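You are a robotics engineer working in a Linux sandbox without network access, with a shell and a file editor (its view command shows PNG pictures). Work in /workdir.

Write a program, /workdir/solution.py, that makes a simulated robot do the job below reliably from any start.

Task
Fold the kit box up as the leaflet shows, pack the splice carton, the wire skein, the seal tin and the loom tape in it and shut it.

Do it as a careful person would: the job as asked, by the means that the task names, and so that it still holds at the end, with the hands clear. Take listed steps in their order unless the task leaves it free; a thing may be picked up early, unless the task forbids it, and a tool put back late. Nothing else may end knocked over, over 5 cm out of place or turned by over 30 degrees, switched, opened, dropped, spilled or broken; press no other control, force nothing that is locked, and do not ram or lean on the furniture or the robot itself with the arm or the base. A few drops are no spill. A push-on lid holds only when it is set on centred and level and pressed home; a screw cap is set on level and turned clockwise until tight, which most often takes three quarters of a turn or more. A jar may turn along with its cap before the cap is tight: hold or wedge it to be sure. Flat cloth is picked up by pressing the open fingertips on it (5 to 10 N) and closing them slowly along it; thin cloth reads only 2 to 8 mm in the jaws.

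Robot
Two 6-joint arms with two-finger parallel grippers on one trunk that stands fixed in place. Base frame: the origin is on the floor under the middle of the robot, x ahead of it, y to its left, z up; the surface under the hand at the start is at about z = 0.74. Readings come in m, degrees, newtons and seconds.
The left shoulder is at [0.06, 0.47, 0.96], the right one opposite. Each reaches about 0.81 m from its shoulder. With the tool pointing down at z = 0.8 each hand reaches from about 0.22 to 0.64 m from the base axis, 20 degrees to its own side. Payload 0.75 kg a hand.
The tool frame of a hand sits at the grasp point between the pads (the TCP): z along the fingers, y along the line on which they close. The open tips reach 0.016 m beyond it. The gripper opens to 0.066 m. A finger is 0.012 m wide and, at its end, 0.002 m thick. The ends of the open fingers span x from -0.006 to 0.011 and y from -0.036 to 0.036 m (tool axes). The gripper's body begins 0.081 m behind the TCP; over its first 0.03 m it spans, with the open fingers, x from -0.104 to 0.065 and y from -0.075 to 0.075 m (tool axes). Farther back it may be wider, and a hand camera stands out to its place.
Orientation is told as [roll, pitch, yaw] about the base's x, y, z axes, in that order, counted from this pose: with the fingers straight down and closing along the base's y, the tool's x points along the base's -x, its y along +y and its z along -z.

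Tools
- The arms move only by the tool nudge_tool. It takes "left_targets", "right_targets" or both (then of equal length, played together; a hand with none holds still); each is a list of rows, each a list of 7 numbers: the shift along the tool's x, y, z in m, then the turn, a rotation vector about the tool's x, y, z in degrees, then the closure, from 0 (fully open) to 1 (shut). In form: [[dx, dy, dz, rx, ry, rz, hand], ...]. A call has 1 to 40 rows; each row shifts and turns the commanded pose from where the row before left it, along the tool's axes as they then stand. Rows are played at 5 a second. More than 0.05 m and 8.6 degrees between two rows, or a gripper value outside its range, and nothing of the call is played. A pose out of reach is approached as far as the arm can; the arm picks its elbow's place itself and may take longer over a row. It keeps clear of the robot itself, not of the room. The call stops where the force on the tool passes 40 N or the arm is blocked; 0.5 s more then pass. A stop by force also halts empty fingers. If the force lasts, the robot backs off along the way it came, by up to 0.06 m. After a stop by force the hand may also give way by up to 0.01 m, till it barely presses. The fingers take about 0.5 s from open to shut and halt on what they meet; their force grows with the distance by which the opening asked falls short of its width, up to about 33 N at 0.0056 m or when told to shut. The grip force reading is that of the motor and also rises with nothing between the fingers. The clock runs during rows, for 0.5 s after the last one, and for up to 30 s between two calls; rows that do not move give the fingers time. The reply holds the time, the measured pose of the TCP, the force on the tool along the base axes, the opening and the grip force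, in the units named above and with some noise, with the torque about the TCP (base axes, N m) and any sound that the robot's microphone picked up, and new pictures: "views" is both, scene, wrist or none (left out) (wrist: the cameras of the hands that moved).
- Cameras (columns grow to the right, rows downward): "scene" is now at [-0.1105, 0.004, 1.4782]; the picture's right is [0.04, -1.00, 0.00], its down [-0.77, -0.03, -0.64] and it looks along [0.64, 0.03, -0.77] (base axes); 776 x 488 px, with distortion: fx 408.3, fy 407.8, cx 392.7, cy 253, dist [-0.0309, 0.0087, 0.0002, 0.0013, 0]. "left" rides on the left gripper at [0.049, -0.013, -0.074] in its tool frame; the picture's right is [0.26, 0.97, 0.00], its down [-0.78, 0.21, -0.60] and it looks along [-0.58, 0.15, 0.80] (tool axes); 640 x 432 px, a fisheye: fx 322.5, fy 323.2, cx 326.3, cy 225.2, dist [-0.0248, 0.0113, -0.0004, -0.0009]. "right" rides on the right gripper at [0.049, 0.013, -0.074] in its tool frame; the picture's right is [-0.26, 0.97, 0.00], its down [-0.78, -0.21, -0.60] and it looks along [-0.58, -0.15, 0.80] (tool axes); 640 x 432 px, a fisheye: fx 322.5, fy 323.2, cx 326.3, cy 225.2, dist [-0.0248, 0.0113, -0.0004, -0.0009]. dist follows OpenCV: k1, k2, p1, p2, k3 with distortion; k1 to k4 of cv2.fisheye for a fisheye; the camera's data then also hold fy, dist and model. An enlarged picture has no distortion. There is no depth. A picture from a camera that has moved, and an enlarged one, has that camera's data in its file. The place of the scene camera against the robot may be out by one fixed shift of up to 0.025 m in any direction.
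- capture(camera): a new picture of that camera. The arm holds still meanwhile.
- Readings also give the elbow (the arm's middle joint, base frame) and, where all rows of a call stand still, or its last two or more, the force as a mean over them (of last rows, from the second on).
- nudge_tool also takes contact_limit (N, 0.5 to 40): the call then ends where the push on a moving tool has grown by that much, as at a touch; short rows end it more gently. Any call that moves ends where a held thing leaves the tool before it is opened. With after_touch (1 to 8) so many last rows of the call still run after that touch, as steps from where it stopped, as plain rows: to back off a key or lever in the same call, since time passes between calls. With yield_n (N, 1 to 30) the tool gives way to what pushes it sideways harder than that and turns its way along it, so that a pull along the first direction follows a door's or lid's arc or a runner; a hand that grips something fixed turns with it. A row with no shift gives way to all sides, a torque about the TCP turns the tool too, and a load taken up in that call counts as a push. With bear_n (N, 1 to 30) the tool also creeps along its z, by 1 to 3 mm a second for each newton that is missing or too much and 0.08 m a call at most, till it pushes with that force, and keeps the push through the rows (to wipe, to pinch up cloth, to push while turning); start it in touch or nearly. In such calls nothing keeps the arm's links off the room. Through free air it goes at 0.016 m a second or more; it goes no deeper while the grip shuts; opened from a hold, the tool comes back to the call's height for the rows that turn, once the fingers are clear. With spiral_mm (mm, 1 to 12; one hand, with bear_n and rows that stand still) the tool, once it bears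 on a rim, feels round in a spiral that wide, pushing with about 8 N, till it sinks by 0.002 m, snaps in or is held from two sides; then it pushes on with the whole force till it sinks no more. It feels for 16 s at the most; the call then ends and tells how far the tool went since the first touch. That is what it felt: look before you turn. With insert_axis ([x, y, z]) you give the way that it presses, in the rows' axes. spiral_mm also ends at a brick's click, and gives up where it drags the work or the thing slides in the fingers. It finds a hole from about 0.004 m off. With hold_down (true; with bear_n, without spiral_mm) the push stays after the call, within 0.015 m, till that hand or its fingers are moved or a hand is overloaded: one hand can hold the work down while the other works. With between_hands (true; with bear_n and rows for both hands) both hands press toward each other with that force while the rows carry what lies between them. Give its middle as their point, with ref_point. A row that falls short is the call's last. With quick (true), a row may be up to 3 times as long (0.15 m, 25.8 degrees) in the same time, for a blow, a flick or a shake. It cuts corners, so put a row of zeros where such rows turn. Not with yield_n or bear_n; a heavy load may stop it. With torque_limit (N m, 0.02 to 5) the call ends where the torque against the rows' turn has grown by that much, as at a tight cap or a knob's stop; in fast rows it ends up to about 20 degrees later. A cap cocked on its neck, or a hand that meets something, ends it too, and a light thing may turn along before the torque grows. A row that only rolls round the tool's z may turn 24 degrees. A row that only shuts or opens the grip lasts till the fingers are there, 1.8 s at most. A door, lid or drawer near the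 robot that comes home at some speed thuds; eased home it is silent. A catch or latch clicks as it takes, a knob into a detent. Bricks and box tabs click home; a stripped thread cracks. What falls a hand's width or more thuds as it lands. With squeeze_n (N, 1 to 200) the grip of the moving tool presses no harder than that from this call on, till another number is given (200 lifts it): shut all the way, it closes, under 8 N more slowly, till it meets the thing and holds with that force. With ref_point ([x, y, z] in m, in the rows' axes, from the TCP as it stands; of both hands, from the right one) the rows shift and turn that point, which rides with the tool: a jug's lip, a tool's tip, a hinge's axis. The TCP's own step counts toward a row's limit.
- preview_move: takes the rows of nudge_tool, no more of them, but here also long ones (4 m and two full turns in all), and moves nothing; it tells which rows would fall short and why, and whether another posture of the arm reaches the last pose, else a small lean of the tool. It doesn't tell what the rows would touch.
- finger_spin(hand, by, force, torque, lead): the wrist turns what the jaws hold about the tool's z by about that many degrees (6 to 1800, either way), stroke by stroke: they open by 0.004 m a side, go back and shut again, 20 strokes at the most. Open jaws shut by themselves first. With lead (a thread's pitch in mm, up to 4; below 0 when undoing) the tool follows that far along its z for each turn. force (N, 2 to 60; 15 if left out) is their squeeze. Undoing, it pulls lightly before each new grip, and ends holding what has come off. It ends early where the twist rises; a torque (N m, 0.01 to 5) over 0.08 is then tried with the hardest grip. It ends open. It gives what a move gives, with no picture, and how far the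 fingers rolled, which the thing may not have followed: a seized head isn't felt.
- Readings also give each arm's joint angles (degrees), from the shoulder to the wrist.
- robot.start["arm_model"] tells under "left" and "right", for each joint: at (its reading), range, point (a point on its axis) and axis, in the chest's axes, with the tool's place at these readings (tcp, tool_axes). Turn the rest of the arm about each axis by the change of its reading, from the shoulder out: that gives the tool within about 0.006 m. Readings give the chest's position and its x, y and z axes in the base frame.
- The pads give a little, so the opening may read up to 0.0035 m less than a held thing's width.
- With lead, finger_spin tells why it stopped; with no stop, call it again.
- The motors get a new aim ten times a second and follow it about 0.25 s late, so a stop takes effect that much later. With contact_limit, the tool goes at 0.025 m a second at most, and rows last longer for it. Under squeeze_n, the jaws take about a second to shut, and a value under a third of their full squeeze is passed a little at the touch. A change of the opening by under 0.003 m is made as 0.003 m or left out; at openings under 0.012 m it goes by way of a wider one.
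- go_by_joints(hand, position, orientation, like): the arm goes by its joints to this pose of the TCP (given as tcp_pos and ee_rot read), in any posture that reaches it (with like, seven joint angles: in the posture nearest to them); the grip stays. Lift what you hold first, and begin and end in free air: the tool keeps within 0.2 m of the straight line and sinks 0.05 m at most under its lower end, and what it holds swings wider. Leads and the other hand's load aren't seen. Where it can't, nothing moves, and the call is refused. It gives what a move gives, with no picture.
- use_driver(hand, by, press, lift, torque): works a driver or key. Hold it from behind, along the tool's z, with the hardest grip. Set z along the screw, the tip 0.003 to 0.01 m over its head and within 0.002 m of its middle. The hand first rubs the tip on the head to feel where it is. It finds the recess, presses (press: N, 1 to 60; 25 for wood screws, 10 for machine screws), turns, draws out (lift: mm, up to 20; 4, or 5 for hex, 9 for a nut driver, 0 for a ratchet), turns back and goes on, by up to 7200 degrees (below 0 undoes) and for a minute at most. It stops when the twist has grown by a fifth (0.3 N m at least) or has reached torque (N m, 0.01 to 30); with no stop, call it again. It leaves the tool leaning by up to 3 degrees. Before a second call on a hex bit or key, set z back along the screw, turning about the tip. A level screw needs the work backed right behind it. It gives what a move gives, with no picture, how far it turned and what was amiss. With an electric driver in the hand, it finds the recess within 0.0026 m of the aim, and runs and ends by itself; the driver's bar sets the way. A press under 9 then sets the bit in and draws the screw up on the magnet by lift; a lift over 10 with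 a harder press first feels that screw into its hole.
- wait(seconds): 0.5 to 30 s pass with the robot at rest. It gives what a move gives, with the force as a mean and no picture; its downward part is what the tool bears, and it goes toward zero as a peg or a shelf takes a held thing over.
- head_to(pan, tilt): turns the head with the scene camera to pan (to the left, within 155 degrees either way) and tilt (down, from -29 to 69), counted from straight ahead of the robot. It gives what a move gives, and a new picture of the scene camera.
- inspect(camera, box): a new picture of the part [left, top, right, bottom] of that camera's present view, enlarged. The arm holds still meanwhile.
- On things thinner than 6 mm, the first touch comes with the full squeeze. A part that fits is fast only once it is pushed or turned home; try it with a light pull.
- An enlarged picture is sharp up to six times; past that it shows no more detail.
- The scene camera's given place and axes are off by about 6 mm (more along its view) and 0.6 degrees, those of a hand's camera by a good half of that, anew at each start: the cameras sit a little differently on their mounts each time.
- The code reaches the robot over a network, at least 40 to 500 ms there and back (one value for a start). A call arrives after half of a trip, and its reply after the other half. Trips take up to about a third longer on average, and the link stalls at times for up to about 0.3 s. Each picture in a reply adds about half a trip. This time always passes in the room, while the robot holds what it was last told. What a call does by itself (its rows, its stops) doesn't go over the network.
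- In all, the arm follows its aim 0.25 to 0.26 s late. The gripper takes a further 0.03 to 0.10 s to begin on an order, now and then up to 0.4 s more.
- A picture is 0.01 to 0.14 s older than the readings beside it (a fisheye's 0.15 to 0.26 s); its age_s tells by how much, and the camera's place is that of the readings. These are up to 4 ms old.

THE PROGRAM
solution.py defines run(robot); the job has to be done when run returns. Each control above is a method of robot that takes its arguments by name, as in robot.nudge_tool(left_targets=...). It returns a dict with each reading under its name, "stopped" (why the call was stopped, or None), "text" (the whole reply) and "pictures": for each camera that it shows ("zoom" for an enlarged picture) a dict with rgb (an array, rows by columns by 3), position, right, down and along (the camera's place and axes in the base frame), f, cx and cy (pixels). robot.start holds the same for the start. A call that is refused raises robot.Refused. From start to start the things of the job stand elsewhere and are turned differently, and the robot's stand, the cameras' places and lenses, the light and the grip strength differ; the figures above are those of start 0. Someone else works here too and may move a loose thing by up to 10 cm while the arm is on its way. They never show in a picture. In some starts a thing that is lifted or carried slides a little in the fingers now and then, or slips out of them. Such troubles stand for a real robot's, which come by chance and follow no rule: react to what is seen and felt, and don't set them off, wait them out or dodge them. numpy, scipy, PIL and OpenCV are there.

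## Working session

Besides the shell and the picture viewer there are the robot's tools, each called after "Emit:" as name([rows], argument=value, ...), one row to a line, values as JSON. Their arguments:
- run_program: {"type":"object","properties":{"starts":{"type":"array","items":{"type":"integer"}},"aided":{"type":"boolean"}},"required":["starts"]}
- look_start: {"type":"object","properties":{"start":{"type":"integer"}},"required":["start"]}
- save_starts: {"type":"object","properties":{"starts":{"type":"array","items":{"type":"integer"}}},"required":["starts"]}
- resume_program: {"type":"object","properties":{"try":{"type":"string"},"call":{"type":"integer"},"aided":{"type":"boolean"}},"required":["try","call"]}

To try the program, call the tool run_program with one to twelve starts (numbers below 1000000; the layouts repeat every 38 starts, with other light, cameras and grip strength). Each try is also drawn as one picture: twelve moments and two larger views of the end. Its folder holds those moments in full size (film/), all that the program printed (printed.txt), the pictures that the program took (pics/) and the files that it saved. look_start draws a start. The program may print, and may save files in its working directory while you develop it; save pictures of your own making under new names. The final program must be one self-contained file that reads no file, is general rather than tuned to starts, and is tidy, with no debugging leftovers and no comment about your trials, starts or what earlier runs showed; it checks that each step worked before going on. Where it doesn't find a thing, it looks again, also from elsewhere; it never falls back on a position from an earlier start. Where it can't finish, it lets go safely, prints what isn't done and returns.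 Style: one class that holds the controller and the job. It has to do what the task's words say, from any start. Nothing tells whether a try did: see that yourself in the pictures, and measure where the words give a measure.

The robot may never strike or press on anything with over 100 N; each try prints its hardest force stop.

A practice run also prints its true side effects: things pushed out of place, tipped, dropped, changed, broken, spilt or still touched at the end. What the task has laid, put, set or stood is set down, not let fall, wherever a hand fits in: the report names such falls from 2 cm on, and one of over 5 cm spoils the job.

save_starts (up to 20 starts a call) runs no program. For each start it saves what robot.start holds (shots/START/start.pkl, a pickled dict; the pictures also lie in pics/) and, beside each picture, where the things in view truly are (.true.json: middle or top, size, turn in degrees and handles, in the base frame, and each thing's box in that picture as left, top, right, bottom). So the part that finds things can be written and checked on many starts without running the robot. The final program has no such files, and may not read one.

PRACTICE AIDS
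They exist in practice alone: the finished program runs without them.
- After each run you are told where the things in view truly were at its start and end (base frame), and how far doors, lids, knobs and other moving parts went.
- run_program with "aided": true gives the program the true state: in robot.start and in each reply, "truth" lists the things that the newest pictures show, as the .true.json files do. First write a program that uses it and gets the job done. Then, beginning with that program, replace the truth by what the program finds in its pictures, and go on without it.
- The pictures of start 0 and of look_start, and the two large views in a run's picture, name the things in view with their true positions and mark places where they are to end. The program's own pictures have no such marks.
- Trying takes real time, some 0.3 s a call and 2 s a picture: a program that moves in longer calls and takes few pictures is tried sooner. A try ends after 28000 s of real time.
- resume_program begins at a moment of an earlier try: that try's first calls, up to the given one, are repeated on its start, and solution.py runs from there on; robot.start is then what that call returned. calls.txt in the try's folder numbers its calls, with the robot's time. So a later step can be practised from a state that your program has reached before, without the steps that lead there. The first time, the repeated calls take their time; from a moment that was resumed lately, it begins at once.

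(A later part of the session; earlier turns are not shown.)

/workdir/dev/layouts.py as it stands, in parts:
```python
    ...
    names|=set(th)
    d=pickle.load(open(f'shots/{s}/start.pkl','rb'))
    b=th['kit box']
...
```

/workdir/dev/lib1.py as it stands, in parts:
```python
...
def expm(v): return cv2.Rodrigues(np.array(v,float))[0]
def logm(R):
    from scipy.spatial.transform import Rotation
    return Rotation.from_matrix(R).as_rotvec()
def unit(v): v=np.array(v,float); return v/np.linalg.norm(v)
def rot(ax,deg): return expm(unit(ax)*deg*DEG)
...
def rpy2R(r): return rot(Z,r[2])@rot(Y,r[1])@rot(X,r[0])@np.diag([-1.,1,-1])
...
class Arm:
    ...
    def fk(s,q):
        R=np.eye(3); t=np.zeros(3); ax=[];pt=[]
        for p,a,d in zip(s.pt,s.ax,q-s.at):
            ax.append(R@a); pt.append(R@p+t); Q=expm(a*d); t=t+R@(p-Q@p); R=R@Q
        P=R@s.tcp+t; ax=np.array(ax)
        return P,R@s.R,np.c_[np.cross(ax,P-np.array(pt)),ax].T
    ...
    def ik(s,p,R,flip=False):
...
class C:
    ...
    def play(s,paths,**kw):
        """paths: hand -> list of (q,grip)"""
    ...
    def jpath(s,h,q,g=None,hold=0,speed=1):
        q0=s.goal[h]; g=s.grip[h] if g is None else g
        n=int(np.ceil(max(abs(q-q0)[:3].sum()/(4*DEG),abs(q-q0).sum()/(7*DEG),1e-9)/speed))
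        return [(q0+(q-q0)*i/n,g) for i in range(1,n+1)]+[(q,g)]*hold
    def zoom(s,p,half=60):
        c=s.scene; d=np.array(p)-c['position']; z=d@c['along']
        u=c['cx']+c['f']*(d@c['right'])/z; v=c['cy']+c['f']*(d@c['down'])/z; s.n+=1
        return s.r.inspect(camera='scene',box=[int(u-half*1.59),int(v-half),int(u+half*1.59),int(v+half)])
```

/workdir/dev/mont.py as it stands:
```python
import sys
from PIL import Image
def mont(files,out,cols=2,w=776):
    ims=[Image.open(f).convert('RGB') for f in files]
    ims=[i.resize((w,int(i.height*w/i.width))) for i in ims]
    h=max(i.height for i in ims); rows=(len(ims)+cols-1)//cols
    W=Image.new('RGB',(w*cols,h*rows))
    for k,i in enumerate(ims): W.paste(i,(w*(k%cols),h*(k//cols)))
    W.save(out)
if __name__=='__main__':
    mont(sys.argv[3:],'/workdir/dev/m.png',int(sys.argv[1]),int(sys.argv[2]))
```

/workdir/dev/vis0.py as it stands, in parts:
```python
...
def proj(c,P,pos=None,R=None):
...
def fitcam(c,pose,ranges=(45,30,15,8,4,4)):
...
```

Emit:
run_program(starts=[23,18], aided=true)

```text
start 23: the program ran to its end; ended at 339 s after 104 calls; force stops 0; side effects: none; picture: runs/006_start23/film.png
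truly, at the start (base frame, m): kit box middle [0.432, -0.057, 0.741], turned -1.0 degrees; splice carton middle [0.453, -0.357, 0.75], turned 33.0 degrees; kit box inside top [0.432, -0.056, 0.743], turned -1.0 degrees; wire skein middle [0.481, 0.477, 0.749], turned 26.0 degrees; seal tin middle [0.55, -0.429, 0.749], turned 114.0 degrees; loom tape middle [0.636, -0.446, 0.749], turned 163.0 degrees; kit box left back ear middle [0.319, 0.066, 0.741], turned to 0.0 degrees (shut 90.0, open 0.0); kit box back wall middle [0.435, 0.063, 0.741], turned to -0.0 degrees (shut 90.0, open 0.0); kit box left side middle [0.316, -0.054, 0.741], turned to 0.0 degrees (shut 90.0, open 0.0); kit box inner wall middle [0.427, -0.232, 0.741], turned to 0.0 degrees (shut 90.0, open 0.0); kit box left lid wing middle [0.332, 0.185, 0.741], turned to 0.0 degrees (shut 90.0, open 0.0); kit box wall top middle [0.428, -0.206, 0.741], turned to -0.0 degrees (shut 90.0, open 0.0); kit box lid middle [0.438, 0.179, 0.741], turned to 0.0 degrees (shut 90.0, open 0.0); kit box left front ear middle [0.313, -0.177, 0.741], turned to -0.0 degrees (shut 90.0, open 0.0); kit box front wall middle [0.429, -0.178, 0.741], turned to -0.0 degrees (shut 90.0, open 0.0); kit box right back ear middle [0.55, 0.06, 0.741], turned to 0.0 degrees (shut 90.0, open 0.0)
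truly, at the end (base frame, m): kit box middle [0.432, -0.057, 0.741], turned -1.0 degrees; splice carton middle [0.453, -0.357, 0.75], turned 33.0 degrees; kit box inside top [0.432, -0.056, 0.743], turned -1.0 degrees; wire skein middle [0.481, 0.477, 0.749], turned 26.0 degrees; seal tin middle [0.55, -0.429, 0.749], turned 114.0 degrees; loom tape middle [0.636, -0.446, 0.749], turned 163.0 degrees; kit box lid flap middle [0.441, 0.29, 0.741], turned to 0.0 degrees (shut 90.0, open 0.0); kit box inner wall middle [0.427, -0.232, 0.741], turned to 0.0 degrees (shut 90.0, open 0.0); kit box wall top middle [0.428, -0.206, 0.741], turned to -0.0 degrees (shut 90.0, open 0.0); kit box lid middle [0.438, 0.179, 0.741], turned to 0.0 degrees (shut 90.0, open 0.0); kit box front wall middle [0.429, -0.178, 0.741], turned to -0.0 degrees (shut 90.0, open 0.0); kit box left lid wing middle [0.332, 0.185, 0.741], turned to 0.0 degrees (shut 90.0, open 0.0); kit box right front ear middle [0.544, -0.183, 0.741], turned to -0.0 degrees (shut 90.0, open 0.0); kit box right lid wing middle [0.544, 0.179, 0.741], turned to 0.0 degrees (shut 90.0, open 0.0); kit box left front ear middle [0.313, -0.177, 0.741], turned to -0.0 degrees (shut 90.0, open 0.0); kit box back wall middle [0.435, 0.063, 0.741], turned to -0.0 degrees (shut 90.0, open 0.0)
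truly, parts that move: kit box left back ear turns from 90 (shut) to 0 (open) degrees: 0 at the start, 0 to 0 on the way, 0 at the end; kit box back wall turns from 90 (shut) to 0 (open) degrees: -0 at the start, -0 to -0 on the way, -0 at the end; kit box left side turns from 90 (shut) to 0 (open) degrees: 0 at the start, 0 to 0 on the way, 0 at the end; kit box inner wall turns from 90 (shut) to 0 (open) degrees: 0 at the start, 0 to 0 on the way, 0 at the end; kit box left lid wing turns from 90 (shut) to 0 (open) degrees: 0 at the start, 0 to 0 on the way, 0 at the end; kit box wall top turns from 90 (shut) to 0 (open) degrees: -0 at the start, -0 to -0 on the way, -0 at the end; kit box lid turns from 90 (shut) to 0 (open) degrees: 0 at the start, 0 to 0 on the way, 0 at the end; kit box left front ear turns from 90 (shut) to 0 (open) degrees: -0 at the start, -0 to -0 on the way, -0 at the end

start 18: the program ran to its end; ended at 326 s after 104 calls; force stops 0; side effects: none; picture: runs/006_start18/film.png
truly, at the start (base frame, m): kit box middle [0.45, 0.001, 0.741], turned -9.0 degrees; splice carton middle [0.602, -0.212, 0.75], turned -168.0 degrees; kit box inside top [0.45, 0.003, 0.743], turned -9.0 degrees; wire skein middle [0.412, 0.445, 0.749], turned 119.0 degrees; seal tin middle [0.484, -0.319, 0.749], turned -88.0 degrees; loom tape middle [0.348, -0.433, 0.749], turned 166.0 degrees; kit box inner wall middle [0.422, -0.172, 0.741], turned to 0.0 degrees (shut 90.0, open 0.0); kit box wall top middle [0.427, -0.145, 0.741], turned to -0.0 degrees (shut 90.0, open 0.0); kit box front wall middle [0.431, -0.118, 0.741], turned to -0.0 degrees (shut 90.0, open 0.0); kit box left front ear middle [0.317, -0.102, 0.741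], turned to -0.0 degrees (shut 90.0, open 0.0); kit box left back ear middle [0.355, 0.138, 0.741], turned to 0.0 degrees (shut 90.0, open 0.0); kit box left side middle [0.336, 0.019, 0.741], turned to 0.0 degrees (shut 90.0, open 0.0); kit box back wall middle [0.469, 0.12, 0.741], turned to -0.0 degrees (shut 90.0, open 0.0); kit box right front ear middle [0.545, -0.138, 0.741], turned to -0.0 degrees (shut 90.0, open 0.0); kit box left lid wing middle [0.383, 0.254, 0.741], turned to 0.0 degrees (shut 90.0, open 0.0); kit box lid middle [0.487, 0.234, 0.741], turned to 0.0 degrees (shut 90.0, open 0.0)
truly, at the end (base frame, m): kit box middle [0.45, 0.001, 0.741], turned -9.0 degrees; splice carton middle [0.602, -0.212, 0.75], turned -168.0 degrees; kit box inside top [0.45, 0.003, 0.743], turned -9.0 degrees; wire skein middle [0.412, 0.445, 0.749], turned 119.0 degrees; seal tin middle [0.484, -0.319, 0.749], turned -88.0 degrees; loom tape middle [0.348, -0.433, 0.749], turned 166.0 degrees; kit box lid flap middle [0.505, 0.344, 0.741], turned to 0.0 degrees (shut 90.0, open 0.0); kit box left lid wing middle [0.383, 0.254, 0.741], turned to 0.0 degrees (shut 90.0, open 0.0); kit box lid middle [0.487, 0.234, 0.741], turned to 0.0 degrees (shut 90.0, open 0.0); kit box inner wall middle [0.422, -0.172, 0.741], turned to 0.0 degrees (shut 90.0, open 0.0); kit box right lid wing middle [0.592, 0.221, 0.741], turned to 0.0 degrees (shut 90.0, open 0.0); kit box wall top middle [0.427, -0.145, 0.741], turned to -0.0 degrees (shut 90.0, open 0.0); kit box left back ear middle [0.355, 0.138, 0.741], turned to 0.0 degrees (shut 90.0, open 0.0); kit box back wall middle [0.469, 0.12, 0.741], turned to -0.0 degrees (shut 90.0, open 0.0); kit box front wall middle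 [0.431, -0.118, 0.741], turned to -0.0 degrees (shut 90.0, open 0.0); kit box right front ear middle [0.545, -0.138, 0.741], turned to -0.0 degrees (shut 90.0, open 0.0)
truly, parts that move: kit box inner wall turns from 90 (shut) to 0 (open) degrees: 0 at the start, 0 to 0 on the way, 0 at the end; kit box wall top turns from 90 (shut) to 0 (open) degrees: -0 at the start, -0 to -0 on the way, -0 at the end; kit box front wall turns from 90 (shut) to 0 (open) degrees: -0 at the start, -0 to -0 on the way, -0 at the end; kit box left front ear turns from 90 (shut) to 0 (open) degrees: -0 at the start, -0 to -0 on the way, -0 at the end; kit box left back ear turns from 90 (shut) to 0 (open) degrees: 0 at the start, 0 to 0 on the way, 0 at the end; kit box left side turns from 90 (shut) to 0 (open) degrees: 0 at the start, 0 to 0 on the way, 0 at the end; kit box back wall turns from 90 (shut) to 0 (open) degrees: -0 at the start, -0 to -0 on the way, -0 at the end; kit box right front ear turns from 90 (shut) to 0 (open) degrees: -0 at the start, -0 to -0 on the way, -0 at the end
```

```bash
cd /workdir; cat > dev/t.py <<'E'
import sys,pickle,json; sys.path.insert(0,'dev')
from lib1 import *
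np.set_printoptions(precision=1,suppress=True,linewidth=200,formatter={'float':lambda v:'%6.2f'%v})
for d in ['006_start23','006_start18']:
  am,log,flog,zs=pickle.load(open(f'runs/{d}/log.pkl','rb'))
  for h in H:
    a=Arm(am[h]); cmd=np.array([f[0][h] for f in flog]); q=np.array([f[1][h] for f in flog])
    tau=np.array([a.fk(f[1][h])[2].T@np.r_[f[2][h+'_mean force'],f[2][h+'_torque']] for f in flog])[1:]
    e=(cmd-q)[1:]/DEG; dq=np.diff(cmd,axis=0)/DEG; print(d,h)
    for j in range(6):
        p=dq[:,j]>1.5; m=dq[:,j]<-1.5
        k=np.polyfit(e[:,j]*DEG,tau[:,j],1)
        print(j,np.array([e[p,j].mean(),e[p,j].std(),e[m,j].mean(),e[m,j].std()]),'tau',np.array([tau[p,j].mean(),tau[m,j].mean(),k[0],np.std(tau[:,j]-np.polyval(k,e[:,j]*DEG))]))
E
python3 dev/t.py
cat > dev/cal1.py <<'E'
import sys,pickle,json; sys.path.insert(0,'dev')
from lib1 import *; from vis0 import fitcam
from scipy.optimize import least_squares
np.set_printoptions(precision=1,suppress=True,linewidth=200,formatter={'float':lambda v:'%5.2f'%v})
for d in ['006_start23','006_start18']:
  am,log,flog,zs=pickle.load(open(f'runs/{d}/log.pkl','rb')); pose=np.array(json.load(open('dev/true_pose.json'))[int(d.split('start')[1])%38]); out=[]
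  for h,q0,q1,q,r in log:
    c=r['pictures'][h]; pos,R,n,e,obs=fitcam(c,pose); out.append((h,q0,q1,q,pos,R,n,e,obs))
  pickle.dump(out,open(f'runs/{d}/cal.pkl','wb'))
  print([(int(o[6]),round(float(o[7]),2)) for o in out])
E
python3 dev/cal1.py
```

```text
006_start23 left
0 [  0.45   0.16   0.35   0.14] tau [ -0.01   0.03  -5.94   0.06]
1 [  0.54   0.20  -0.71   0.15] tau [ -0.13   0.34 -19.91   0.24]
2 [ -0.08   0.22  -0.89   0.21] tau [ -0.43   0.37 -54.71   0.38]
3 [ -0.78   0.18  -1.06   0.16] tau [ -0.03   0.03  -6.24   0.04]
4 [  0.41   0.20  -0.01   0.15] tau [ -0.24   0.09 -27.38   0.34]
5 [  0.63   0.17   0.41   0.20] tau [  0.00   0.01  -1.66   0.02]
006_start23 right
0 [  0.29   0.14   0.00   0.13] tau [ -0.02   0.02  -7.36   0.07]
1 [  0.23   0.19  -0.94   0.19] tau [ -0.09   0.26 -17.29   0.22]
2 [  0.40   0.19  -0.17   0.25] tau [ -0.51   0.46 -57.48   0.41]
3 [  0.01   0.12  -0.34   0.13] tau [ -0.03   0.01  -4.56   0.03]
4 [  0.01   0.20  -0.34   0.22] tau [ -0.05  -0.01  -8.70   0.34]
5 [  0.32   0.14   0.06   0.12] tau [ -0.00  -0.01   0.51   0.02]
006_start18 left
0 [  0.30   0.11   0.14   0.11] tau [  0.00   0.03 -13.81   0.06]
1 [  0.40   0.11  -0.89   0.14] tau [ -0.15   0.37 -20.34   0.25]
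2 [  0.11   0.19  -0.59   0.14] tau [ -0.49   0.39 -67.03   0.36]
3 [ -0.60   0.14  -0.83   0.13] tau [ -0.03   0.04  -6.80   0.05]
4 [  0.39   0.15  -0.05   0.16] tau [ -0.24   0.09 -21.51   0.36]
5 [  0.49   0.21   0.21   0.15] tau [ -0.01   0.01  -1.49   0.02]
006_start18 right
0 [  0.35   0.18   0.08   0.11] tau [  0.00   0.02   1.54   0.07]
1 [  0.27   0.15  -0.83   0.15] tau [ -0.07   0.28 -17.25   0.30]
2 [  0.33   0.16  -0.48   0.19] tau [ -0.65   0.62 -72.91   0.41]
3 [ -0.38   0.10  -0.74   0.16] tau [ -0.04   0.02  -7.04   0.04]
4 [  0.12   0.17  -0.21   0.13] tau [ -0.01  -0.03  -9.75   0.39]
5 [  0.46   0.14   0.23   0.19] tau [ -0.01   0.00  -1.83   0.02]
[(190, 0.25), (90, 0.24), (133, 0.24), (112, 0.25), (143, 0.27), (208, 0.26), (100, 0.23), (178, 0.25), (149, 0.24), (85, 0.24), (111, 0.02), (85, 0.02), (212, 0.22), (199, 0.24), (176, 0.25), (187, 0.25), (102, 0.26), (185, 0.23), (177, 0.25), (173, 0.19), (84, 0.24), (197, 0.25), (114, 0.29), (134, 0.23), (58, 0.24), (164, 0.24), (172, 0.25), (121, 0.24), (134, 0.24), (82, 0.12), (164, 0.26), (184, 0.24), (194, 0.25), (118, 0.23), (155, 0.25), (127, 0.24), (161, 0.25), (133, 0.23)]
[(92, 0.24), (158, 0.25), (124, 0.24), (159, 0.25), (183, 0.84), (100, 0.24), (184, 0.25), (155, 0.25), (94, 0.24), (208, 0.24), (262, 0.24), (234, 0.24), (170, 0.25), (193, 0.25), (244, 0.25), (191, 0.24), (122, 0.87), (281, 0.25), (256, 0.25), (161, 0.25), (154, 0.03), (110, 0.25), (200, 0.24), (234, 0.28), (84, 0.22), (163, 0.25), (119, 0.24), (201, 0.24), (173, 0.24), (216, 0.23), (159, 0.04), (167, 0.25), (116, 0.23), (174, 0.24), (233, 0.23), (182, 0.24), (170, 0.25), (155, 0.24)]
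```

```bash
cd /workdir; cat > dev/cal2.py <<'E'
import sys,pickle,json; sys.path.insert(0,'dev')
from lib1 import *; from vis0 import proj
from scipy.optimize import least_squares
np.set_printoptions(precision=1,suppress=True,linewidth=200,formatter={'float':lambda v:'%5.2f'%v})
def grav(a,q):
    # torque of point masses
    R=np.eye(3); t=np.zeros(3); ax=[];pt=[]
    for p,ax_,d in zip(a.pt,a.ax,q-a.at):
        ax.append(R@ax_); pt.append(R@p+t); Q=expm(ax_*d); t=t+R@(p-Q@p); R=R@Q
    P=R@a.tcp+t; T=R@a.R
    ms=[(1,0.79,pt[1]+0.7*(pt[2]-pt[1])),(2,0.32,(pt[2]+pt[3])/2),(3,0.41,(pt[3]+pt[4])/2),(4,0.115,pt[4]+0.45*(pt[5]-pt[4])),(5,0.65,P+T@[-0.01,0,-0.1])]
    tau=np.zeros(6)
    for k,m,c in ms:
        for j in range(k+1): tau[j]+=np.cross(c-pt[j],[0,0,-9.81*m])@ax[j]
    return tau
for d in ['006_start23','006_start18']:
  am,log,flog,zs=pickle.load(open(f'runs/{d}/log.pkl','rb')); pose=np.array(json.load(open('dev/true_pose.json'))[int(d.split('start')[1])%38]); out=pickle.load(open(f'runs/{d}/cal.pkl','rb'))
  Rb=rot(Z,pose[2]/DEG)
  for h in H:
    a=Arm(am[h]); F=[]; M=[]
    for o,l in zip(out,log):
        if o[0]!=h or o[7]>0.3 or o[6]<80: continue
        c=l[4]['pictures'][h]; P,N,e=o[8]; k=abs(e)<1; P3=np.c_[P[k],np.zeros(k.sum())]@Rb.T+[*pose[:2],0.7428]; T3=np.c_[-N[k,1],N[k,0],np.zeros(k.sum())]@Rb.T
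        u=proj(c,P3,o[4],o[5]); t=proj(c,P3+T3*1e-4,o[4],o[5])-u; n=np.c_[t[:,1],-t[:,0]]; n/=np.linalg.norm(n,axis=1)[:,None]
        p,R,_=a.fk(o[3]); M.append(np.r_[R.T@(c['position']-p),logm(R.T@np.array([c['right'],c['down'],c['along']]).T)])
        F.append((c,P3,u,n,o[3],grav(a,o[3]),np.sign(o[2]-o[1]),o[4],o[5]))
    print(d,h,len(F),'mount sd',np.std(M,0)*1000); M=np.mean(M,0)
    def cam(v,f):
        p,R,_=a.fk(f[4]+(v[:6]+v[12:18]*f[5]+v[18:24]*np.tanh(f[5]/0.05)+v[24:30]*f[6]+v[30:36]*(f[4]-np.array([45,35,90,0,50,0])*DEG))*DEG); return p+R@(M[:3]+v[6:9]*MM),R@expm(v[9:12]*DEG)@expm(M[3:]),p
    for name,use in [('off',np.r_[:12]),('flex',np.r_[:18]),('flex+bl',np.r_[:24]),('flex+dir',np.r_[:18,24:30]),('all',np.r_[:36])]:
        def full(w): v=np.zeros(36); v[use]=w; return v
        def res(w):
            v=full(w); return np.concatenate([((proj(f[0],f[1],*cam(v,f)[:2])-f[2])*f[3]).sum(1)/10 for f in F]+[v/np.r_[[5]*6,[3]*3,[.4]*3,[2]*24]])
        r=least_squares(res,np.zeros(len(use))); v=full(r.x); E=[]
        for f in F:
            p,R,tcp=cam(v,f); E.append(f[7]+f[8]@R.T@(tcp-p)-tcp)
        print('  ',name,'px %.2f'%(np.std(r.fun[:-36])*10),'tcp med',np.median(abs(np.array(E)),0)*1000, r.x if name in('flex','all') else '')
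E
python3 dev/cal2.py; cat runs/006_start23/calls.txt | sed -n '3,12p;70,74p'; cat runs/006_start*/printed.txt | head
```

```text
006_start23 left 18 mount sd [ 0.35  0.26  0.19  0.86  0.84  0.61]
   off px 0.78 tcp med [ 0.66  0.81  0.78] 
   flex px 0.73 tcp med [ 0.70  0.67  0.86] [-0.92  0.67 -0.55  2.13  2.36  3.00 -2.65 -0.17  5.07  0.37 -0.31 -0.01 -0.00 -0.01 -0.15 -0.18  0.06 -0.16]
   flex+bl px 0.72 tcp med [ 0.73  0.70  0.86] 
   flex+dir px 0.69 tcp med [ 0.78  0.75  0.80] 
   all px 0.53 tcp med [ 0.69  0.50  0.73] [-0.88  0.46 -0.38  2.14  2.06  2.86 -2.81 -0.36  3.75  0.33 -0.32 -0.00 -0.00  0.01 -0.11  0.95 -0.86 -0.00 -0.00  0.07 -0.06  0.07  0.06 -0.19 -0.01 -0.00 -0.02 -0.08 -0.05 -0.01 -0.76 -0.54 -0.22
  0.90 -0.08 -0.19]
006_start23 right 19 mount sd [ 0.28  0.65  0.34  0.87  1.22  0.91]
   off px 1.25 tcp med [ 1.36  1.01  0.76] 
   flex px 0.90 tcp med [ 1.04  0.86  0.74] [-0.48 -2.17  1.63  3.27 -2.76 -1.15 -1.16 -1.45  2.29 -0.06 -0.47  0.01 -0.00  0.13 -0.05  0.58  0.05 -0.11]
   flex+bl px 0.89 tcp med [ 1.13  0.88  0.74] 
   flex+dir px 0.86 tcp med [ 1.05  0.91  0.78] 
   all px 0.66 tcp med [ 0.98  0.65  0.80] [-0.42  0.02  1.68  3.26 -2.85 -1.08 -1.00 -1.77  2.09 -0.07 -0.46  0.02 -0.00 -0.17 -0.12  0.08 -0.12  0.00 -0.00  0.00  0.27 -0.07 -0.03 -0.20 -0.03 -0.04 -0.03  0.01 -0.01 -0.04  0.59  0.68 -0.81
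 -0.28 -0.50  0.15]
006_start18 left 19 mount sd [ 0.24  0.39  0.25  0.37  0.58  0.38]
   off px 0.57 tcp med [ 0.48  0.53  0.52] 
   flex px 0.52 tcp med [ 0.69  0.54  0.48] [-0.43  0.34 -0.63  1.30  1.35  2.14  1.63 -1.96 -2.58  0.58 -0.42  0.01  0.00 -0.05  0.02  0.44  0.46  0.06]
   flex+bl px 0.51 tcp med [ 0.74  0.47  0.53] 
   flex+dir px 0.49 tcp med [ 0.66  0.53  0.34] 
   all px 0.41 tcp med [ 1.04  0.35  0.51] [-0.43  1.26 -0.83  1.33  1.25  2.11  0.75 -1.85 -2.11  0.56 -0.32  0.01 -0.00 -0.24  0.24  0.21  0.04 -0.01 -0.00  0.20 -0.13  0.10 -0.07 -0.30 -0.00 -0.02 -0.00  0.01 -0.01 -0.06 -0.02  0.53 -0.35
  0.03 -0.56 -0.25]
006_start18 right 17 mount sd [ 0.58  0.61  0.40  0.80  0.53  0.43]
   off px 0.71 tcp med [ 0.82  0.76  0.45] 
   flex px 0.56 tcp med [ 0.58  0.68  0.63] [-1.64 -1.15  0.24  4.98 -1.13 -0.38  3.85 -2.00 -0.68 -0.03 -0.11  0.04 -0.00  0.04  0.19  0.32 -0.26  0.08]
   flex+bl px 0.55 tcp med [ 0.66  0.58  0.65] 
   flex+dir px 0.53 tcp med [ 0.68  0.72  0.61] 
   all px 0.40 tcp med [ 0.49  0.74  0.38] [-1.66  0.48  0.65  4.99 -1.25 -0.39  4.00 -1.92 -0.29 -0.02 -0.09  0.04  0.00 -0.19  0.05 -0.02  0.03 -0.01  0.00  0.08  0.10 -0.03  0.01 -0.13 -0.00 -0.02 -0.01  0.01 -0.02 -0.01  0.20  0.52 -0.52
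 -0.23 -0.14  0.02]
3 8.7 s inspect
4 10.6 s nudge_tool
5 12.4 s nudge_tool
6 14.2 s nudge_tool
7 16.1 s nudge_tool
8 17.9 s nudge_tool
9 19.9 s nudge_tool
10 21.7 s nudge_tool
11 23.5 s nudge_tool
12 25.4 s nudge_tool
70 160.1 s nudge_tool
71 164.8 s nudge_tool
72 170.5 s nudge_tool
73 178.2 s nudge_tool
74 184.0 s nudge_tool
```

```bash
cd /workdir; sed -i "s/for name,use in .*/for name,use in [('off',np.r_[:12])]:/; s/r.x if name in('flex','all') else ''/r.x/" dev/cal2.py; python3 dev/cal2.py; python3 - <<'E'
import pickle,cv2,numpy as np,sys
sys.path.insert(0,'dev')
from vis0 import proj
from lib1 import *
am,log,flog,zs=pickle.load(open('runs/006_start23/log.pkl','rb'))
rows=[]
for i in (17,18,36,37):
    h=log[i][0]; r=log[i][4]; c=r['pictures'][h]; im=cv2.resize(c['rgb'][90:290,170:470],None,fx=2.5,fy=2.5,interpolation=cv2.INTER_CUBIC)
    im=(255*(im/255)**0.6).astype('u1')
    g=r[h+'_finger_gap']/2; P=np.array([[x,s*g,0.016] for x in (-0.006,0,0.006) for s in(-1,1)])@rpy2R(r[h+'_ee_rot']).T+r[h+'_tcp_pos']
    for u in proj(c,P): cv2.circle(im,tuple(((u-[170,90])*2.5).astype(int)),2,(255,0,0),-1)
    rows.append(im)
cv2.imwrite('dev/m.png',np.vstack([np.hstack(rows[:2]),np.hstack(rows[2:])])[...,::-1])
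E
```

```text
006_start23 left 18 mount sd [ 0.35  0.26  0.19  0.86  0.84  0.61]
   off px 0.78 tcp med [ 0.66  0.81  0.78] [-0.89  0.41 -0.87  2.11  2.26  3.01 -2.82 -0.07  5.44  0.36 -0.30 -0.01]
006_start23 right 19 mount sd [ 0.28  0.65  0.34  0.87  1.22  0.91]
   off px 1.25 tcp med [ 1.36  1.01  0.76] [-0.48 -1.02  1.35  3.23 -2.77 -1.13 -1.16 -1.19  1.64 -0.06 -0.45  0.01]
006_start18 left 19 mount sd [ 0.24  0.39  0.25  0.37  0.58  0.38]
   off px 0.57 tcp med [ 0.48  0.53  0.52] [-0.42  0.11 -0.52  1.29  1.18  2.12  1.75 -1.97 -4.18  0.60 -0.41  0.01]
006_start18 right 17 mount sd [ 0.58  0.61  0.40  0.80  0.53  0.43]
   off px 0.71 tcp med [ 0.82  0.76  0.45] [-1.67 -0.57  0.66  5.01 -1.03 -0.41  4.18 -1.80 -1.41  0.00 -0.18  0.04]
```

View /workdir/dev/m.png

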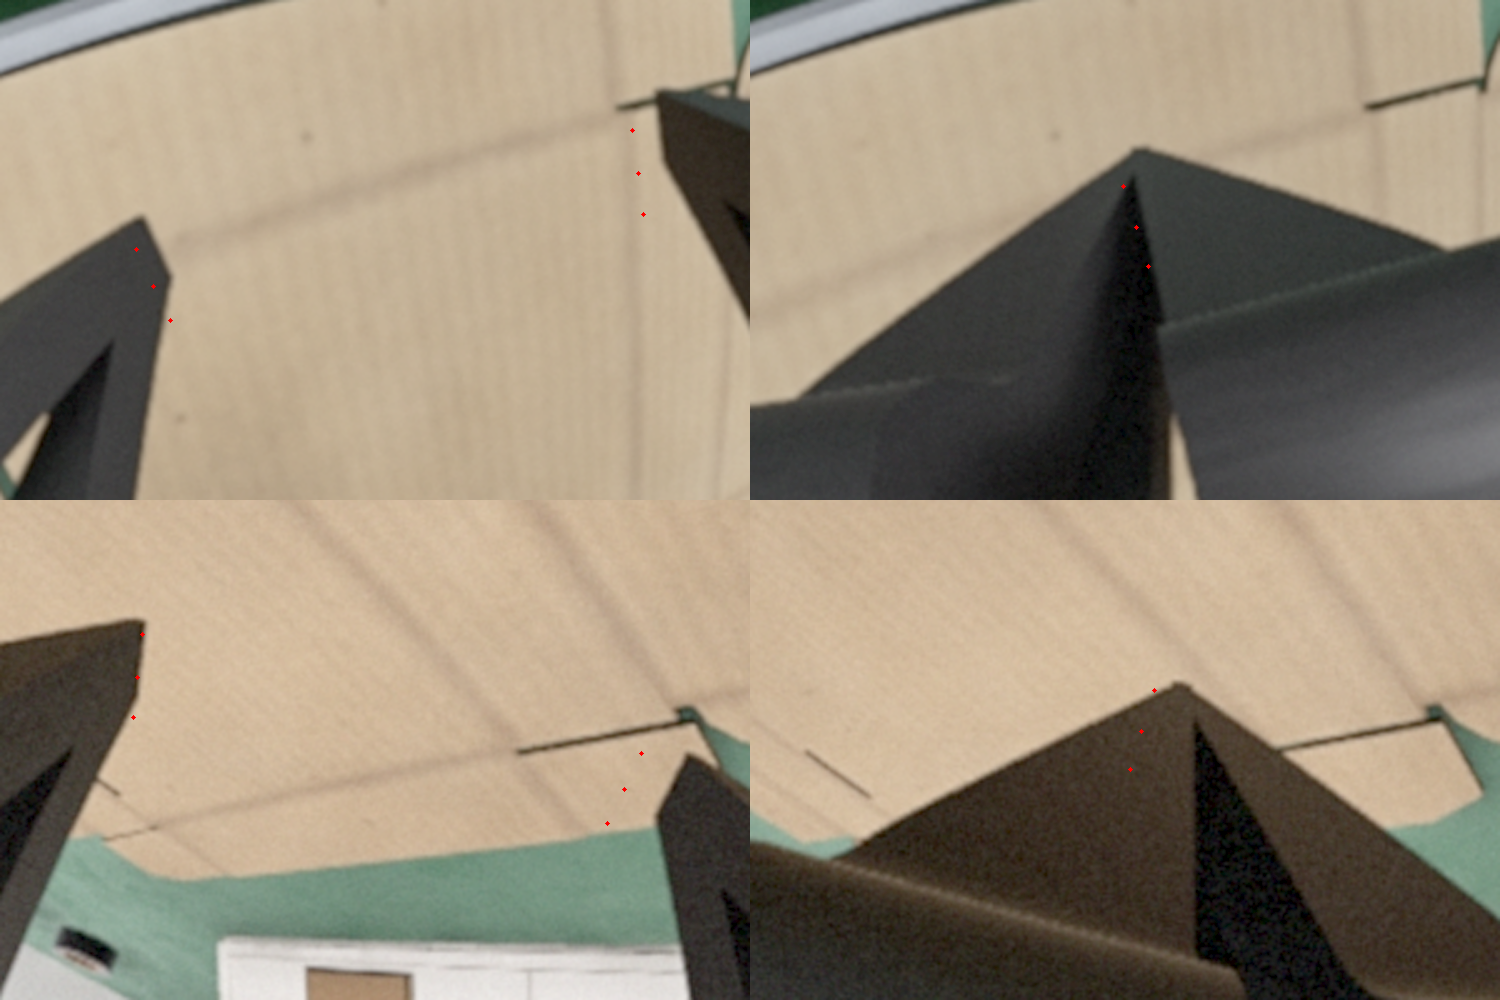

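```bash
cd /workdir; cat > dev/lib2.py <<'E'
TIP=np.array([0.002,0,0.016])
OFF={23:{'left':[-0.89,0.41,-0.87,2.11,2.26,3.01],'right':[-0.48,-1.02,1.35,3.23,-2.77,-1.13]},18:{'left':[-0.42,0.11,-0.52,1.29,1.18,2.12],'right':[-1.67,-0.57,0.66,5.01,-1.03,-0.41]}}
SH={'left side':'Sn','right side':'Sf','left front ear':'FEn','right front ear':'FEf','left back ear':'BEn','right back ear':'BEf','front wall':'FW','wall top':'WT','inner wall':'IW','back wall':'BW','lid':'L','lid flap':'LF','left lid wing':'Wn','right lid wing':'Wf'}
PARK=np.array([10,5,100,0,75,0])*DEG
class E(C):
    def __init__(s,robot,start=23):
        st=pickle.loads(bytes.fromhex(STATE)) if STATE else None
        super().__init__(robot,st and st['am']); s.dead=np.array([.1,.6,.37,.15,.19,.12])*DEG; s.states={}; s.ang={}
        if st: s.__dict__.update(st)
        else: s.scene={k:v for k,v in robot.start['pictures']['scene'].items() if k!='rgb'}; s.setbox()
        for h in H: s.arm[h].off=np.array(OFF[start][h])*DEG
    def setbox(s):
        b=[t for t in s.last['truth'] if t['name']=='kit box'][0]; s.B=np.array([*b['centre'][:2],0.74]); s.RB=rot(Z,b['yaw'])
    def save(s):
        import copy
        s.states[s.n]=copy.deepcopy({k:v for k,v in s.__dict__.items() if k not in('r','last','arm','states')}); pickle.dump(s.states,open('states.pkl','wb'))
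    def ikb(s,h,p,R,fy=0,flip=False):
        R=s.RB@R; return s.arm[h].ik(s.B+s.RB@np.array(p)*MM-R@(TIP+Y*fy*MM),R,flip)-s.arm[h].off
    def fkb(s,h,q=None,fy=0):
        p,R,_=s.arm[h].fk((s.q(h) if q is None else q)+s.arm[h].off); return s.RB.T@(p+R@(TIP+Y*fy*MM)-s.B)/MM,s.RB.T@R
    def J(s,h,p,R,g=None,fy=0,flip=False): return s.jpath(h,s.ikb(h,p,R,fy,flip),g,speed=1)
    def L(s,h,pts,R=None,g=None,fy=0,step=8):
        p0,R0=s.fkb(h,s.goal[h],fy); out=[]; g=s.grip[h] if g is None else g; flip=s.goal[h][4]<0
        if np.ndim(pts)==1: pts=[pts]
        Rs=[R0]*len(pts) if R is None else [R]*len(pts) if np.ndim(R)==2 else R
        for p,R in zip(pts,Rs):
            p=np.array(p,float); rv=logm(R@R0.T); n=int(np.ceil(max(np.linalg.norm(p-p0)/step,np.linalg.norm(rv)/(4*DEG),1e-9)))
            for i in range(1,n+1): out.append((s.ikb(h,p0+(p-p0)*i/n,expm(rv*i/n)@R0,fy,flip),g))
            p0,R0=p,R
        return out
    def do(s,tag,free=True,fy=0,**kw):
        paths={h:kw.pop(h) for h in H if h in kw}; s.play(paths,**kw); txt=''
        for h in paths:
            p=s.fkb(h,fy=fy)[0]; txt+=f" {h[0]} {p.round(1)} e{(p-s.fkb(h,s.goal[h],fy)[0]).round().astype(int)} F{np.round(s.last[h+'_wrist_force']).astype(int)} g{s.last[h+'_finger_gap']*1000:.0f} q5={s.goal[h][4]/DEG:.0f}"
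            if free: s.cmd[h]=s.cmd[h]+0.7*(s.q(h)-s.goal[h])
        a={SH[t['name'][8:]]:t['now'] for t in s.last['truth'] if 'now' in t}; b=[t for t in s.last['truth'] if t['name']=='kit box']
        print(s.n,tag,txt,'|',' '.join(f'{k}={v:.0f}' for k,v in sorted(a.items()) if abs(v-s.ang.get(k,0))>0.9),'|',*[f"{(s.RB.T@(t['centre']-s.B)*1000).round().astype(int)} {t['yaw']:.0f} {t['tilt']}" for t in b]); s.ang.update({k:v for k,v in a.items() if abs(v-s.ang.get(k,0))>0.9}); s.save()
    def pic(s,p=(0,0,20),half=60): s.last={**s.last,**s.zoom(s.B+s.RB@np.array(p)*MM,half)}; s.save()
def tool(yaw,ax=0,ay=0):
    "tool y at yaw from box y; leaning so that the fingers point toward +x by ax and toward +y by ay"
    z=unit([np.tan(ax*DEG),np.tan(ay*DEG),-1]); v=np.cross(-Z,z); n=np.linalg.norm(v)
    return (expm(v/n*np.arcsin(n)) if n>1e-9 else np.eye(3))@rot(Z,yaw)@np.diag([-1.,1,-1])
E
cat > dev/mk.py <<'E'
import sys,pickle
st=''
if len(sys.argv)>1: st=pickle.dumps(pickle.load(open(f'/workdir/runs/{sys.argv[1]}/states.pkl','rb'))[int(sys.argv[2])]).hex()
open('/workdir/solution.py','w').write(open('/workdir/dev/lib1.py').read()+f'STATE="{st}"\n'+open('/workdir/dev/lib2.py').read()+sys.stdin.read())
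E
python3 dev/mk.py <<'E'
def run(robot):
    c=E(robot); l,r=H
    c.do('park',left=c.jpath(l,PARK),right=c.jpath(r,PARK))
    RL=tool(-90,0,-15); RR=tool(90,15,5); fy=33
    c.do('above',left=c.J(l,[-50,110,40],RL,1),right=c.J(r,[-152,-50,40],RR,0,fy),fy=fy)
    for z in (10,3,-3,-10,-20):
        c.do('press',z>3,left=c.L(l,[-50,110,z]))
    for z in (8,0,-5): c.do('down',z>3,right=c.L(r,[-152,-50,z],fy=fy),fy=fy)
    c.do('in',0,right=c.L(r,[-135,-50,-4],fy=fy),fy=fy)
    c.do('in',0,right=c.L(r,[-122,-50,-3],fy=fy),fy=fy,views='wrist'); c.pic()
    arc=lambda a,rad=33:[-91.5-rad*np.cos(a*DEG),-50,rad*np.sin(a*DEG)]
    a0=0
    for a in (10,20,35,50,70,90,50,110,60,130,70):
        c.do(f'arc{a}',0,right=c.L(r,[arc(t) for t in np.linspace(a0,a,5)[1:]],fy=fy,step=5),fy=fy); a0=a
        if a in(35,110): c.pic()
    c.pic()
E
```

```text
(no output)
```

Emit:
run_program(starts=[23], aided=true)

```text
start 23: the program ran to its end; ended at 47 s after 27 calls; force stops 0; side effects: rk box back is still touched; picture: runs/007_start23/film.png
truly, at the start (base frame, m): kit box middle [0.432, -0.057, 0.741], turned -1.0 degrees; splice carton middle [0.453, -0.357, 0.75], turned 33.0 degrees; kit box inside top [0.432, -0.056, 0.743], turned -1.0 degrees; wire skein middle [0.481, 0.477, 0.749], turned 26.0 degrees; seal tin middle [0.55, -0.429, 0.749], turned 114.0 degrees; loom tape middle [0.636, -0.446, 0.749], turned 163.0 degrees; kit box left back ear middle [0.319, 0.066, 0.741], turned to 0.0 degrees (shut 90.0, open 0.0); kit box back wall middle [0.435, 0.063, 0.741], turned to -0.0 degrees (shut 90.0, open 0.0); kit box left side middle [0.316, -0.054, 0.741], turned to 0.0 degrees (shut 90.0, open 0.0); kit box inner wall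 middle [0.427, -0.232, 0.741], turned to 0.0 degrees (shut 90.0, open 0.0); kit box left lid wing middle [0.332, 0.185, 0.741], turned to 0.0 degrees (shut 90.0, open 0.0); kit box wall top middle [0.428, -0.206, 0.741], turned to -0.0 degrees (shut 90.0, open 0.0); kit box lid middle [0.438, 0.179, 0.741], turned to 0.0 degrees (shut 90.0, open 0.0); kit box left front ear middle [0.313, -0.177, 0.741], turned to -0.0 degrees (shut 90.0, open 0.0); kit box front wall middle [0.429, -0.178, 0.741], turned to -0.0 degrees (shut 90.0, open 0.0); kit box right back ear middle [0.55, 0.06, 0.741], turned to 0.0 degrees (shut 90.0, open 0.0)
truly, at the end (base frame, m): kit box middle [0.441, -0.067, 0.741], turned -1.0 degrees; splice carton middle [0.453, -0.357, 0.75], turned 33.0 degrees; kit box inside top [0.441, -0.065, 0.743], turned -1.0 degrees; wire skein middle [0.481, 0.477, 0.749], turned 26.0 degrees; seal tin middle [0.55, -0.429, 0.749], turned 114.0 degrees; loom tape middle [0.636, -0.446, 0.749], turned 163.0 degrees; kit box back wall middle [0.443, 0.054, 0.741], turned to -0.0 degrees (shut 90.0, open 0.0); kit box left side middle [0.326, -0.065, 0.742], turned to 0.0 degrees (shut 90.0, open 0.0); kit box left back ear middle [0.328, 0.055, 0.742], turned to 0.0 degrees (shut 90.0, open 0.0); kit box left front ear middle [0.324, -0.188, 0.742], turned to 0.0 degrees (shut 90.0, open 0.0); kit box front wall middle [0.44, -0.188, 0.742], turned to -0.0 degrees (shut 90.0, open 0.0); kit box lid middle [0.445, 0.169, 0.742], turned to 0.0 degrees (shut 90.0, open 0.0); kit box left lid wing middle [0.339, 0.174, 0.742], turned to 0.0 degrees (shut 90.0, open 0.0); kit box wall top middle [0.44, -0.215, 0.742], turned to -0.0 degrees (shut 90.0,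 open 0.0); kit box right back ear middle [0.558, 0.052, 0.742], turned to 0.0 degrees (shut 90.0, open 0.0); kit box inner wall middle [0.439, -0.242, 0.742], turned to 0.0 degrees (shut 90.0, open 0.0)
truly, parts that move: kit box left back ear turns from 90 (shut) to 0 (open) degrees: 0 at the start, 0 to 0 on the way, 0 at the end; kit box back wall turns from 90 (shut) to 0 (open) degrees: -0 at the start, -0 to -0 on the way, -0 at the end; kit box left side turns from 90 (shut) to 0 (open) degrees: 0 at the start, 0 to 0 on the way, 0 at the end; kit box inner wall turns from 90 (shut) to 0 (open) degrees: 0 at the start, 0 to 0 on the way, 0 at the end; kit box left lid wing turns from 90 (shut) to 0 (open) degrees: 0 at the start, 0 to 0 on the way, 0 at the end; kit box wall top turns from 90 (shut) to 0 (open) degrees: -0 at the start, -0 to -0 on the way, -0 at the end; kit box lid turns from 90 (shut) to 0 (open) degrees: 0 at the start, 0 to 0 on the way, 0 at the end; kit box left front ear turns from 90 (shut) to 0 (open) degrees: -0 at the start, -0 to -0 on the way, 0 at the end
1 park  l [-17.6 460.2 218.1] e[-1  0 -4] F[ 3 -1  0] g66 q5=75 r [   4.7 -338.1  218.4] e[ 1  1 -2] F[-2  0  0] g66 q5=75 |  | [0 0 1] -1 0
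2 above  l [-17.7 110.5  39.5] e[-1  1 -1] F[-2  2  1] g0 q5=44 r [-151.3  -54.    37.1] e[ 1 -4 -3] F[1 1 1] g66 q5=39 |  | [0 0 1] -1 0
3 press  l [-52.1 110.5   9.2] e[-2  0 -1] F[-1  0  0] g0 q5=41 |  | [0 0 1] -1 0
4 press  l [-48.1 107.6   6.4] e[ 2 -2  3] F[1 0 2] g0 q5=40 |  | [0 0 1] -1 0
5 press  l [-47.3 107.6   2.5] e[ 3 -2  5] F[-3  3  6] g0 q5=39 |  | [ 1 -2  1] -1 0
6 press  l [-45.6 105.4   2.4] e[ 4 -5 12] F[-5  5 13] g0 q5=38 |  | [ 3 -4  1] -1 0
7 press  l [-41.3 100.8   2.2] e[ 9 -9 22] F[-7  8 23] g0 q5=37 |  | [ 7 -8  2] -1 0
8 down  r [-152.1  -51.6    8. ] e[ 0 -2  0] F[0 0 1] g66 q5=34 |  | [ 7 -8  1] -1 0
9 down  r [-153.4  -52.8   -2. ] e[-1 -3 -2] F[ 0 -1  2] g66 q5=33 |  | [ 7 -8  1] -1 0
10 down  r [-152.6  -50.2   -4.8] e[-1  0  0] F[-1 -1  2] g66 q5=33 |  | [ 7 -9  1] -1 0
11 in  r [-147.3  -48.6   -4.6] e[-12   1  -1] F[-9 -5  5] g66 q5=33 |  | [ 8 -9  1] -1 0
12 in  r [-147.4  -47.4   -5.3] e[-25   3  -2] F[-17 -11  12] g66 q5=34 |  | [ 8 -9  1] -1 0
14 arc10  r [-147.5  -47.7   -5.6] e[-23   2 -11] F[-10  -1  -9] g66 q5=35 |  | [ 8 -9  1] -1 0
15 arc20  r [-147.7  -47.6   -4.3] e[-25   2 -16] F[ -8   1 -10] g66 q5=36 |  | [ 8 -9  1] -1 0
16 arc35  r [-147.8  -47.8    0.5] e[-29   2 -18] F[ -9   1 -12] g66 q5=37 |  | [ 8 -9  1] -1 0
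18 arc50  r [-113.   -49.4   22. ] e[ 0  1 -3] F[ 0  0 -1] g66 q5=38 |  | [ 8 -9  1] -1 0
19 arc70  r [-104.8  -50.    27.3] e[-2  0 -4] F[-2 -3  1] g66 q5=39 |  | [ 8 -9  1] -1 0
20 arc90  r [-92.9 -50.   32.7] e[-1  0  0] F[-2 -3  1] g66 q5=40 |  | [  9 -10   1] -1 0
21 arc50  r [-113.4  -51.8   21.9] e[-1 -2 -3] F[0 1 0] g66 q5=38 |  | [  9 -10   1] -1 0
22 arc110  r [-82.9 -48.7  30. ] e[-3  1 -1] F[-3 -3  1] g66 q5=40 |  | [  9 -10   1] -1 0
24 arc60  r [-108.8  -52.1   24.7] e[-1 -2 -4] F[ 2  2 -1] g66 q5=39 |  | [  9 -10   1] -1 0
25 arc130  r [-77.8 -45.4  25.4] e[-8  5  0] F[-7 -4  2] g66 q5=40 |  | [  9 -10   1] -1 0
26 arc70  r [-102.9  -50.3   27.4] e[ 0  0 -4] F[ 2  2 -2] g66 q5=39 |  | [  9 -10   1] -1 0
```

```bash
cd /workdir; cat > dev/last.sh <<'E'
#!/bin/bash
# montage of the newest run's pictures: last.sh cols width [sed range]
d=$(ls -d /workdir/runs/* | tail -1); python3 /workdir/dev/mont.py ${1:-2} ${2:-640} $(ls $d/pics/*.png | grep -v /000_ | sed -n "${3:-p}")
E
chmod +x dev/last.sh; dev/last.sh 2 700 1,4p
```

```text
(no output)
```

View /workdir/dev/m.png

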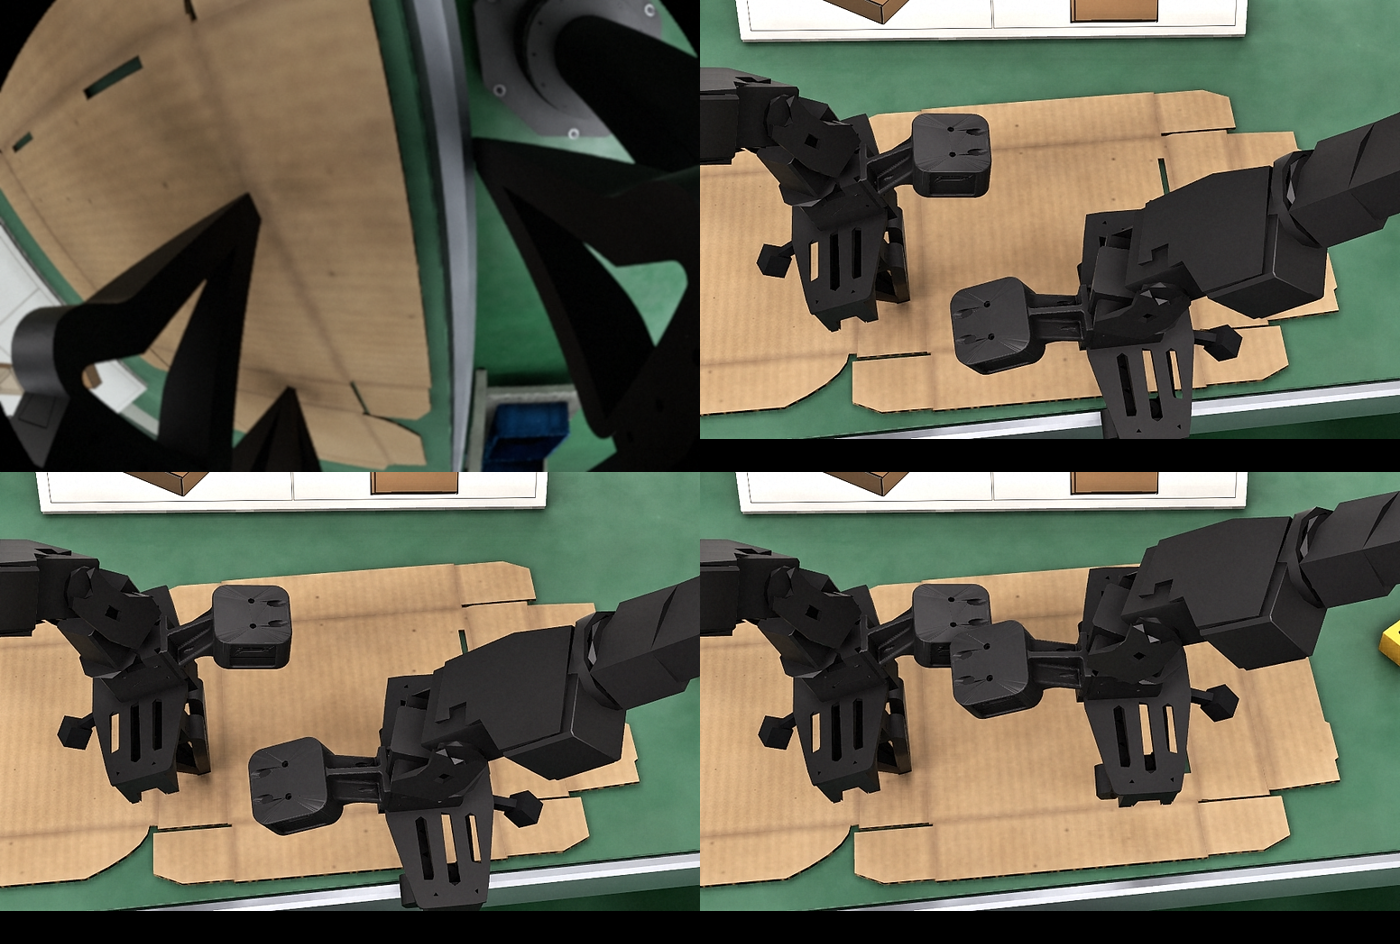

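```bash
cd /workdir; cat > dev/t.py <<'E'
import pickle,cv2,numpy as np,sys
sys.path.insert(0,'dev')
from vis0 import proj
T=[]
Xg,Yg=np.meshgrid(np.arange(0.9,0.05,-0.005),np.arange(0.7,-0.8,-0.005),indexing='ij'); P=np.c_[Xg.ravel(),Yg.ravel(),np.full(Xg.size,0.74)]
for s in range(38):
    d=pickle.load(open(f'shots/{s}/start.pkl','rb')); out=None
    for n in ['scene','left','right']:
        c=d['pictures'][n]; u=proj(c,P).astype('f4').reshape(*Xg.shape,2); im=cv2.remap(c['rgb'],u[...,0],u[...,1],cv2.INTER_LINEAR)
        if out is None: out=im
        else:
            m=(out.max(2)<70)&(Xg<0.3); out[m]=im[m]
    for x in (0.2,0.3,0.7): out[int(round((0.9-x)/0.005)),::4]=(255,255,0)
    out[::4,140]=(255,255,0)
    cv2.putText(out,str(s),(2,15),0,0.5,(255,0,255),2); T.append(out)
T+=[T[0]*0]*2
cv2.imwrite('dev/m.png',np.vstack([np.hstack(T[i:i+5]) for i in range(0,40,5)])[...,::-1])
E
python3 dev/t.py
```

```text
(no output)
```

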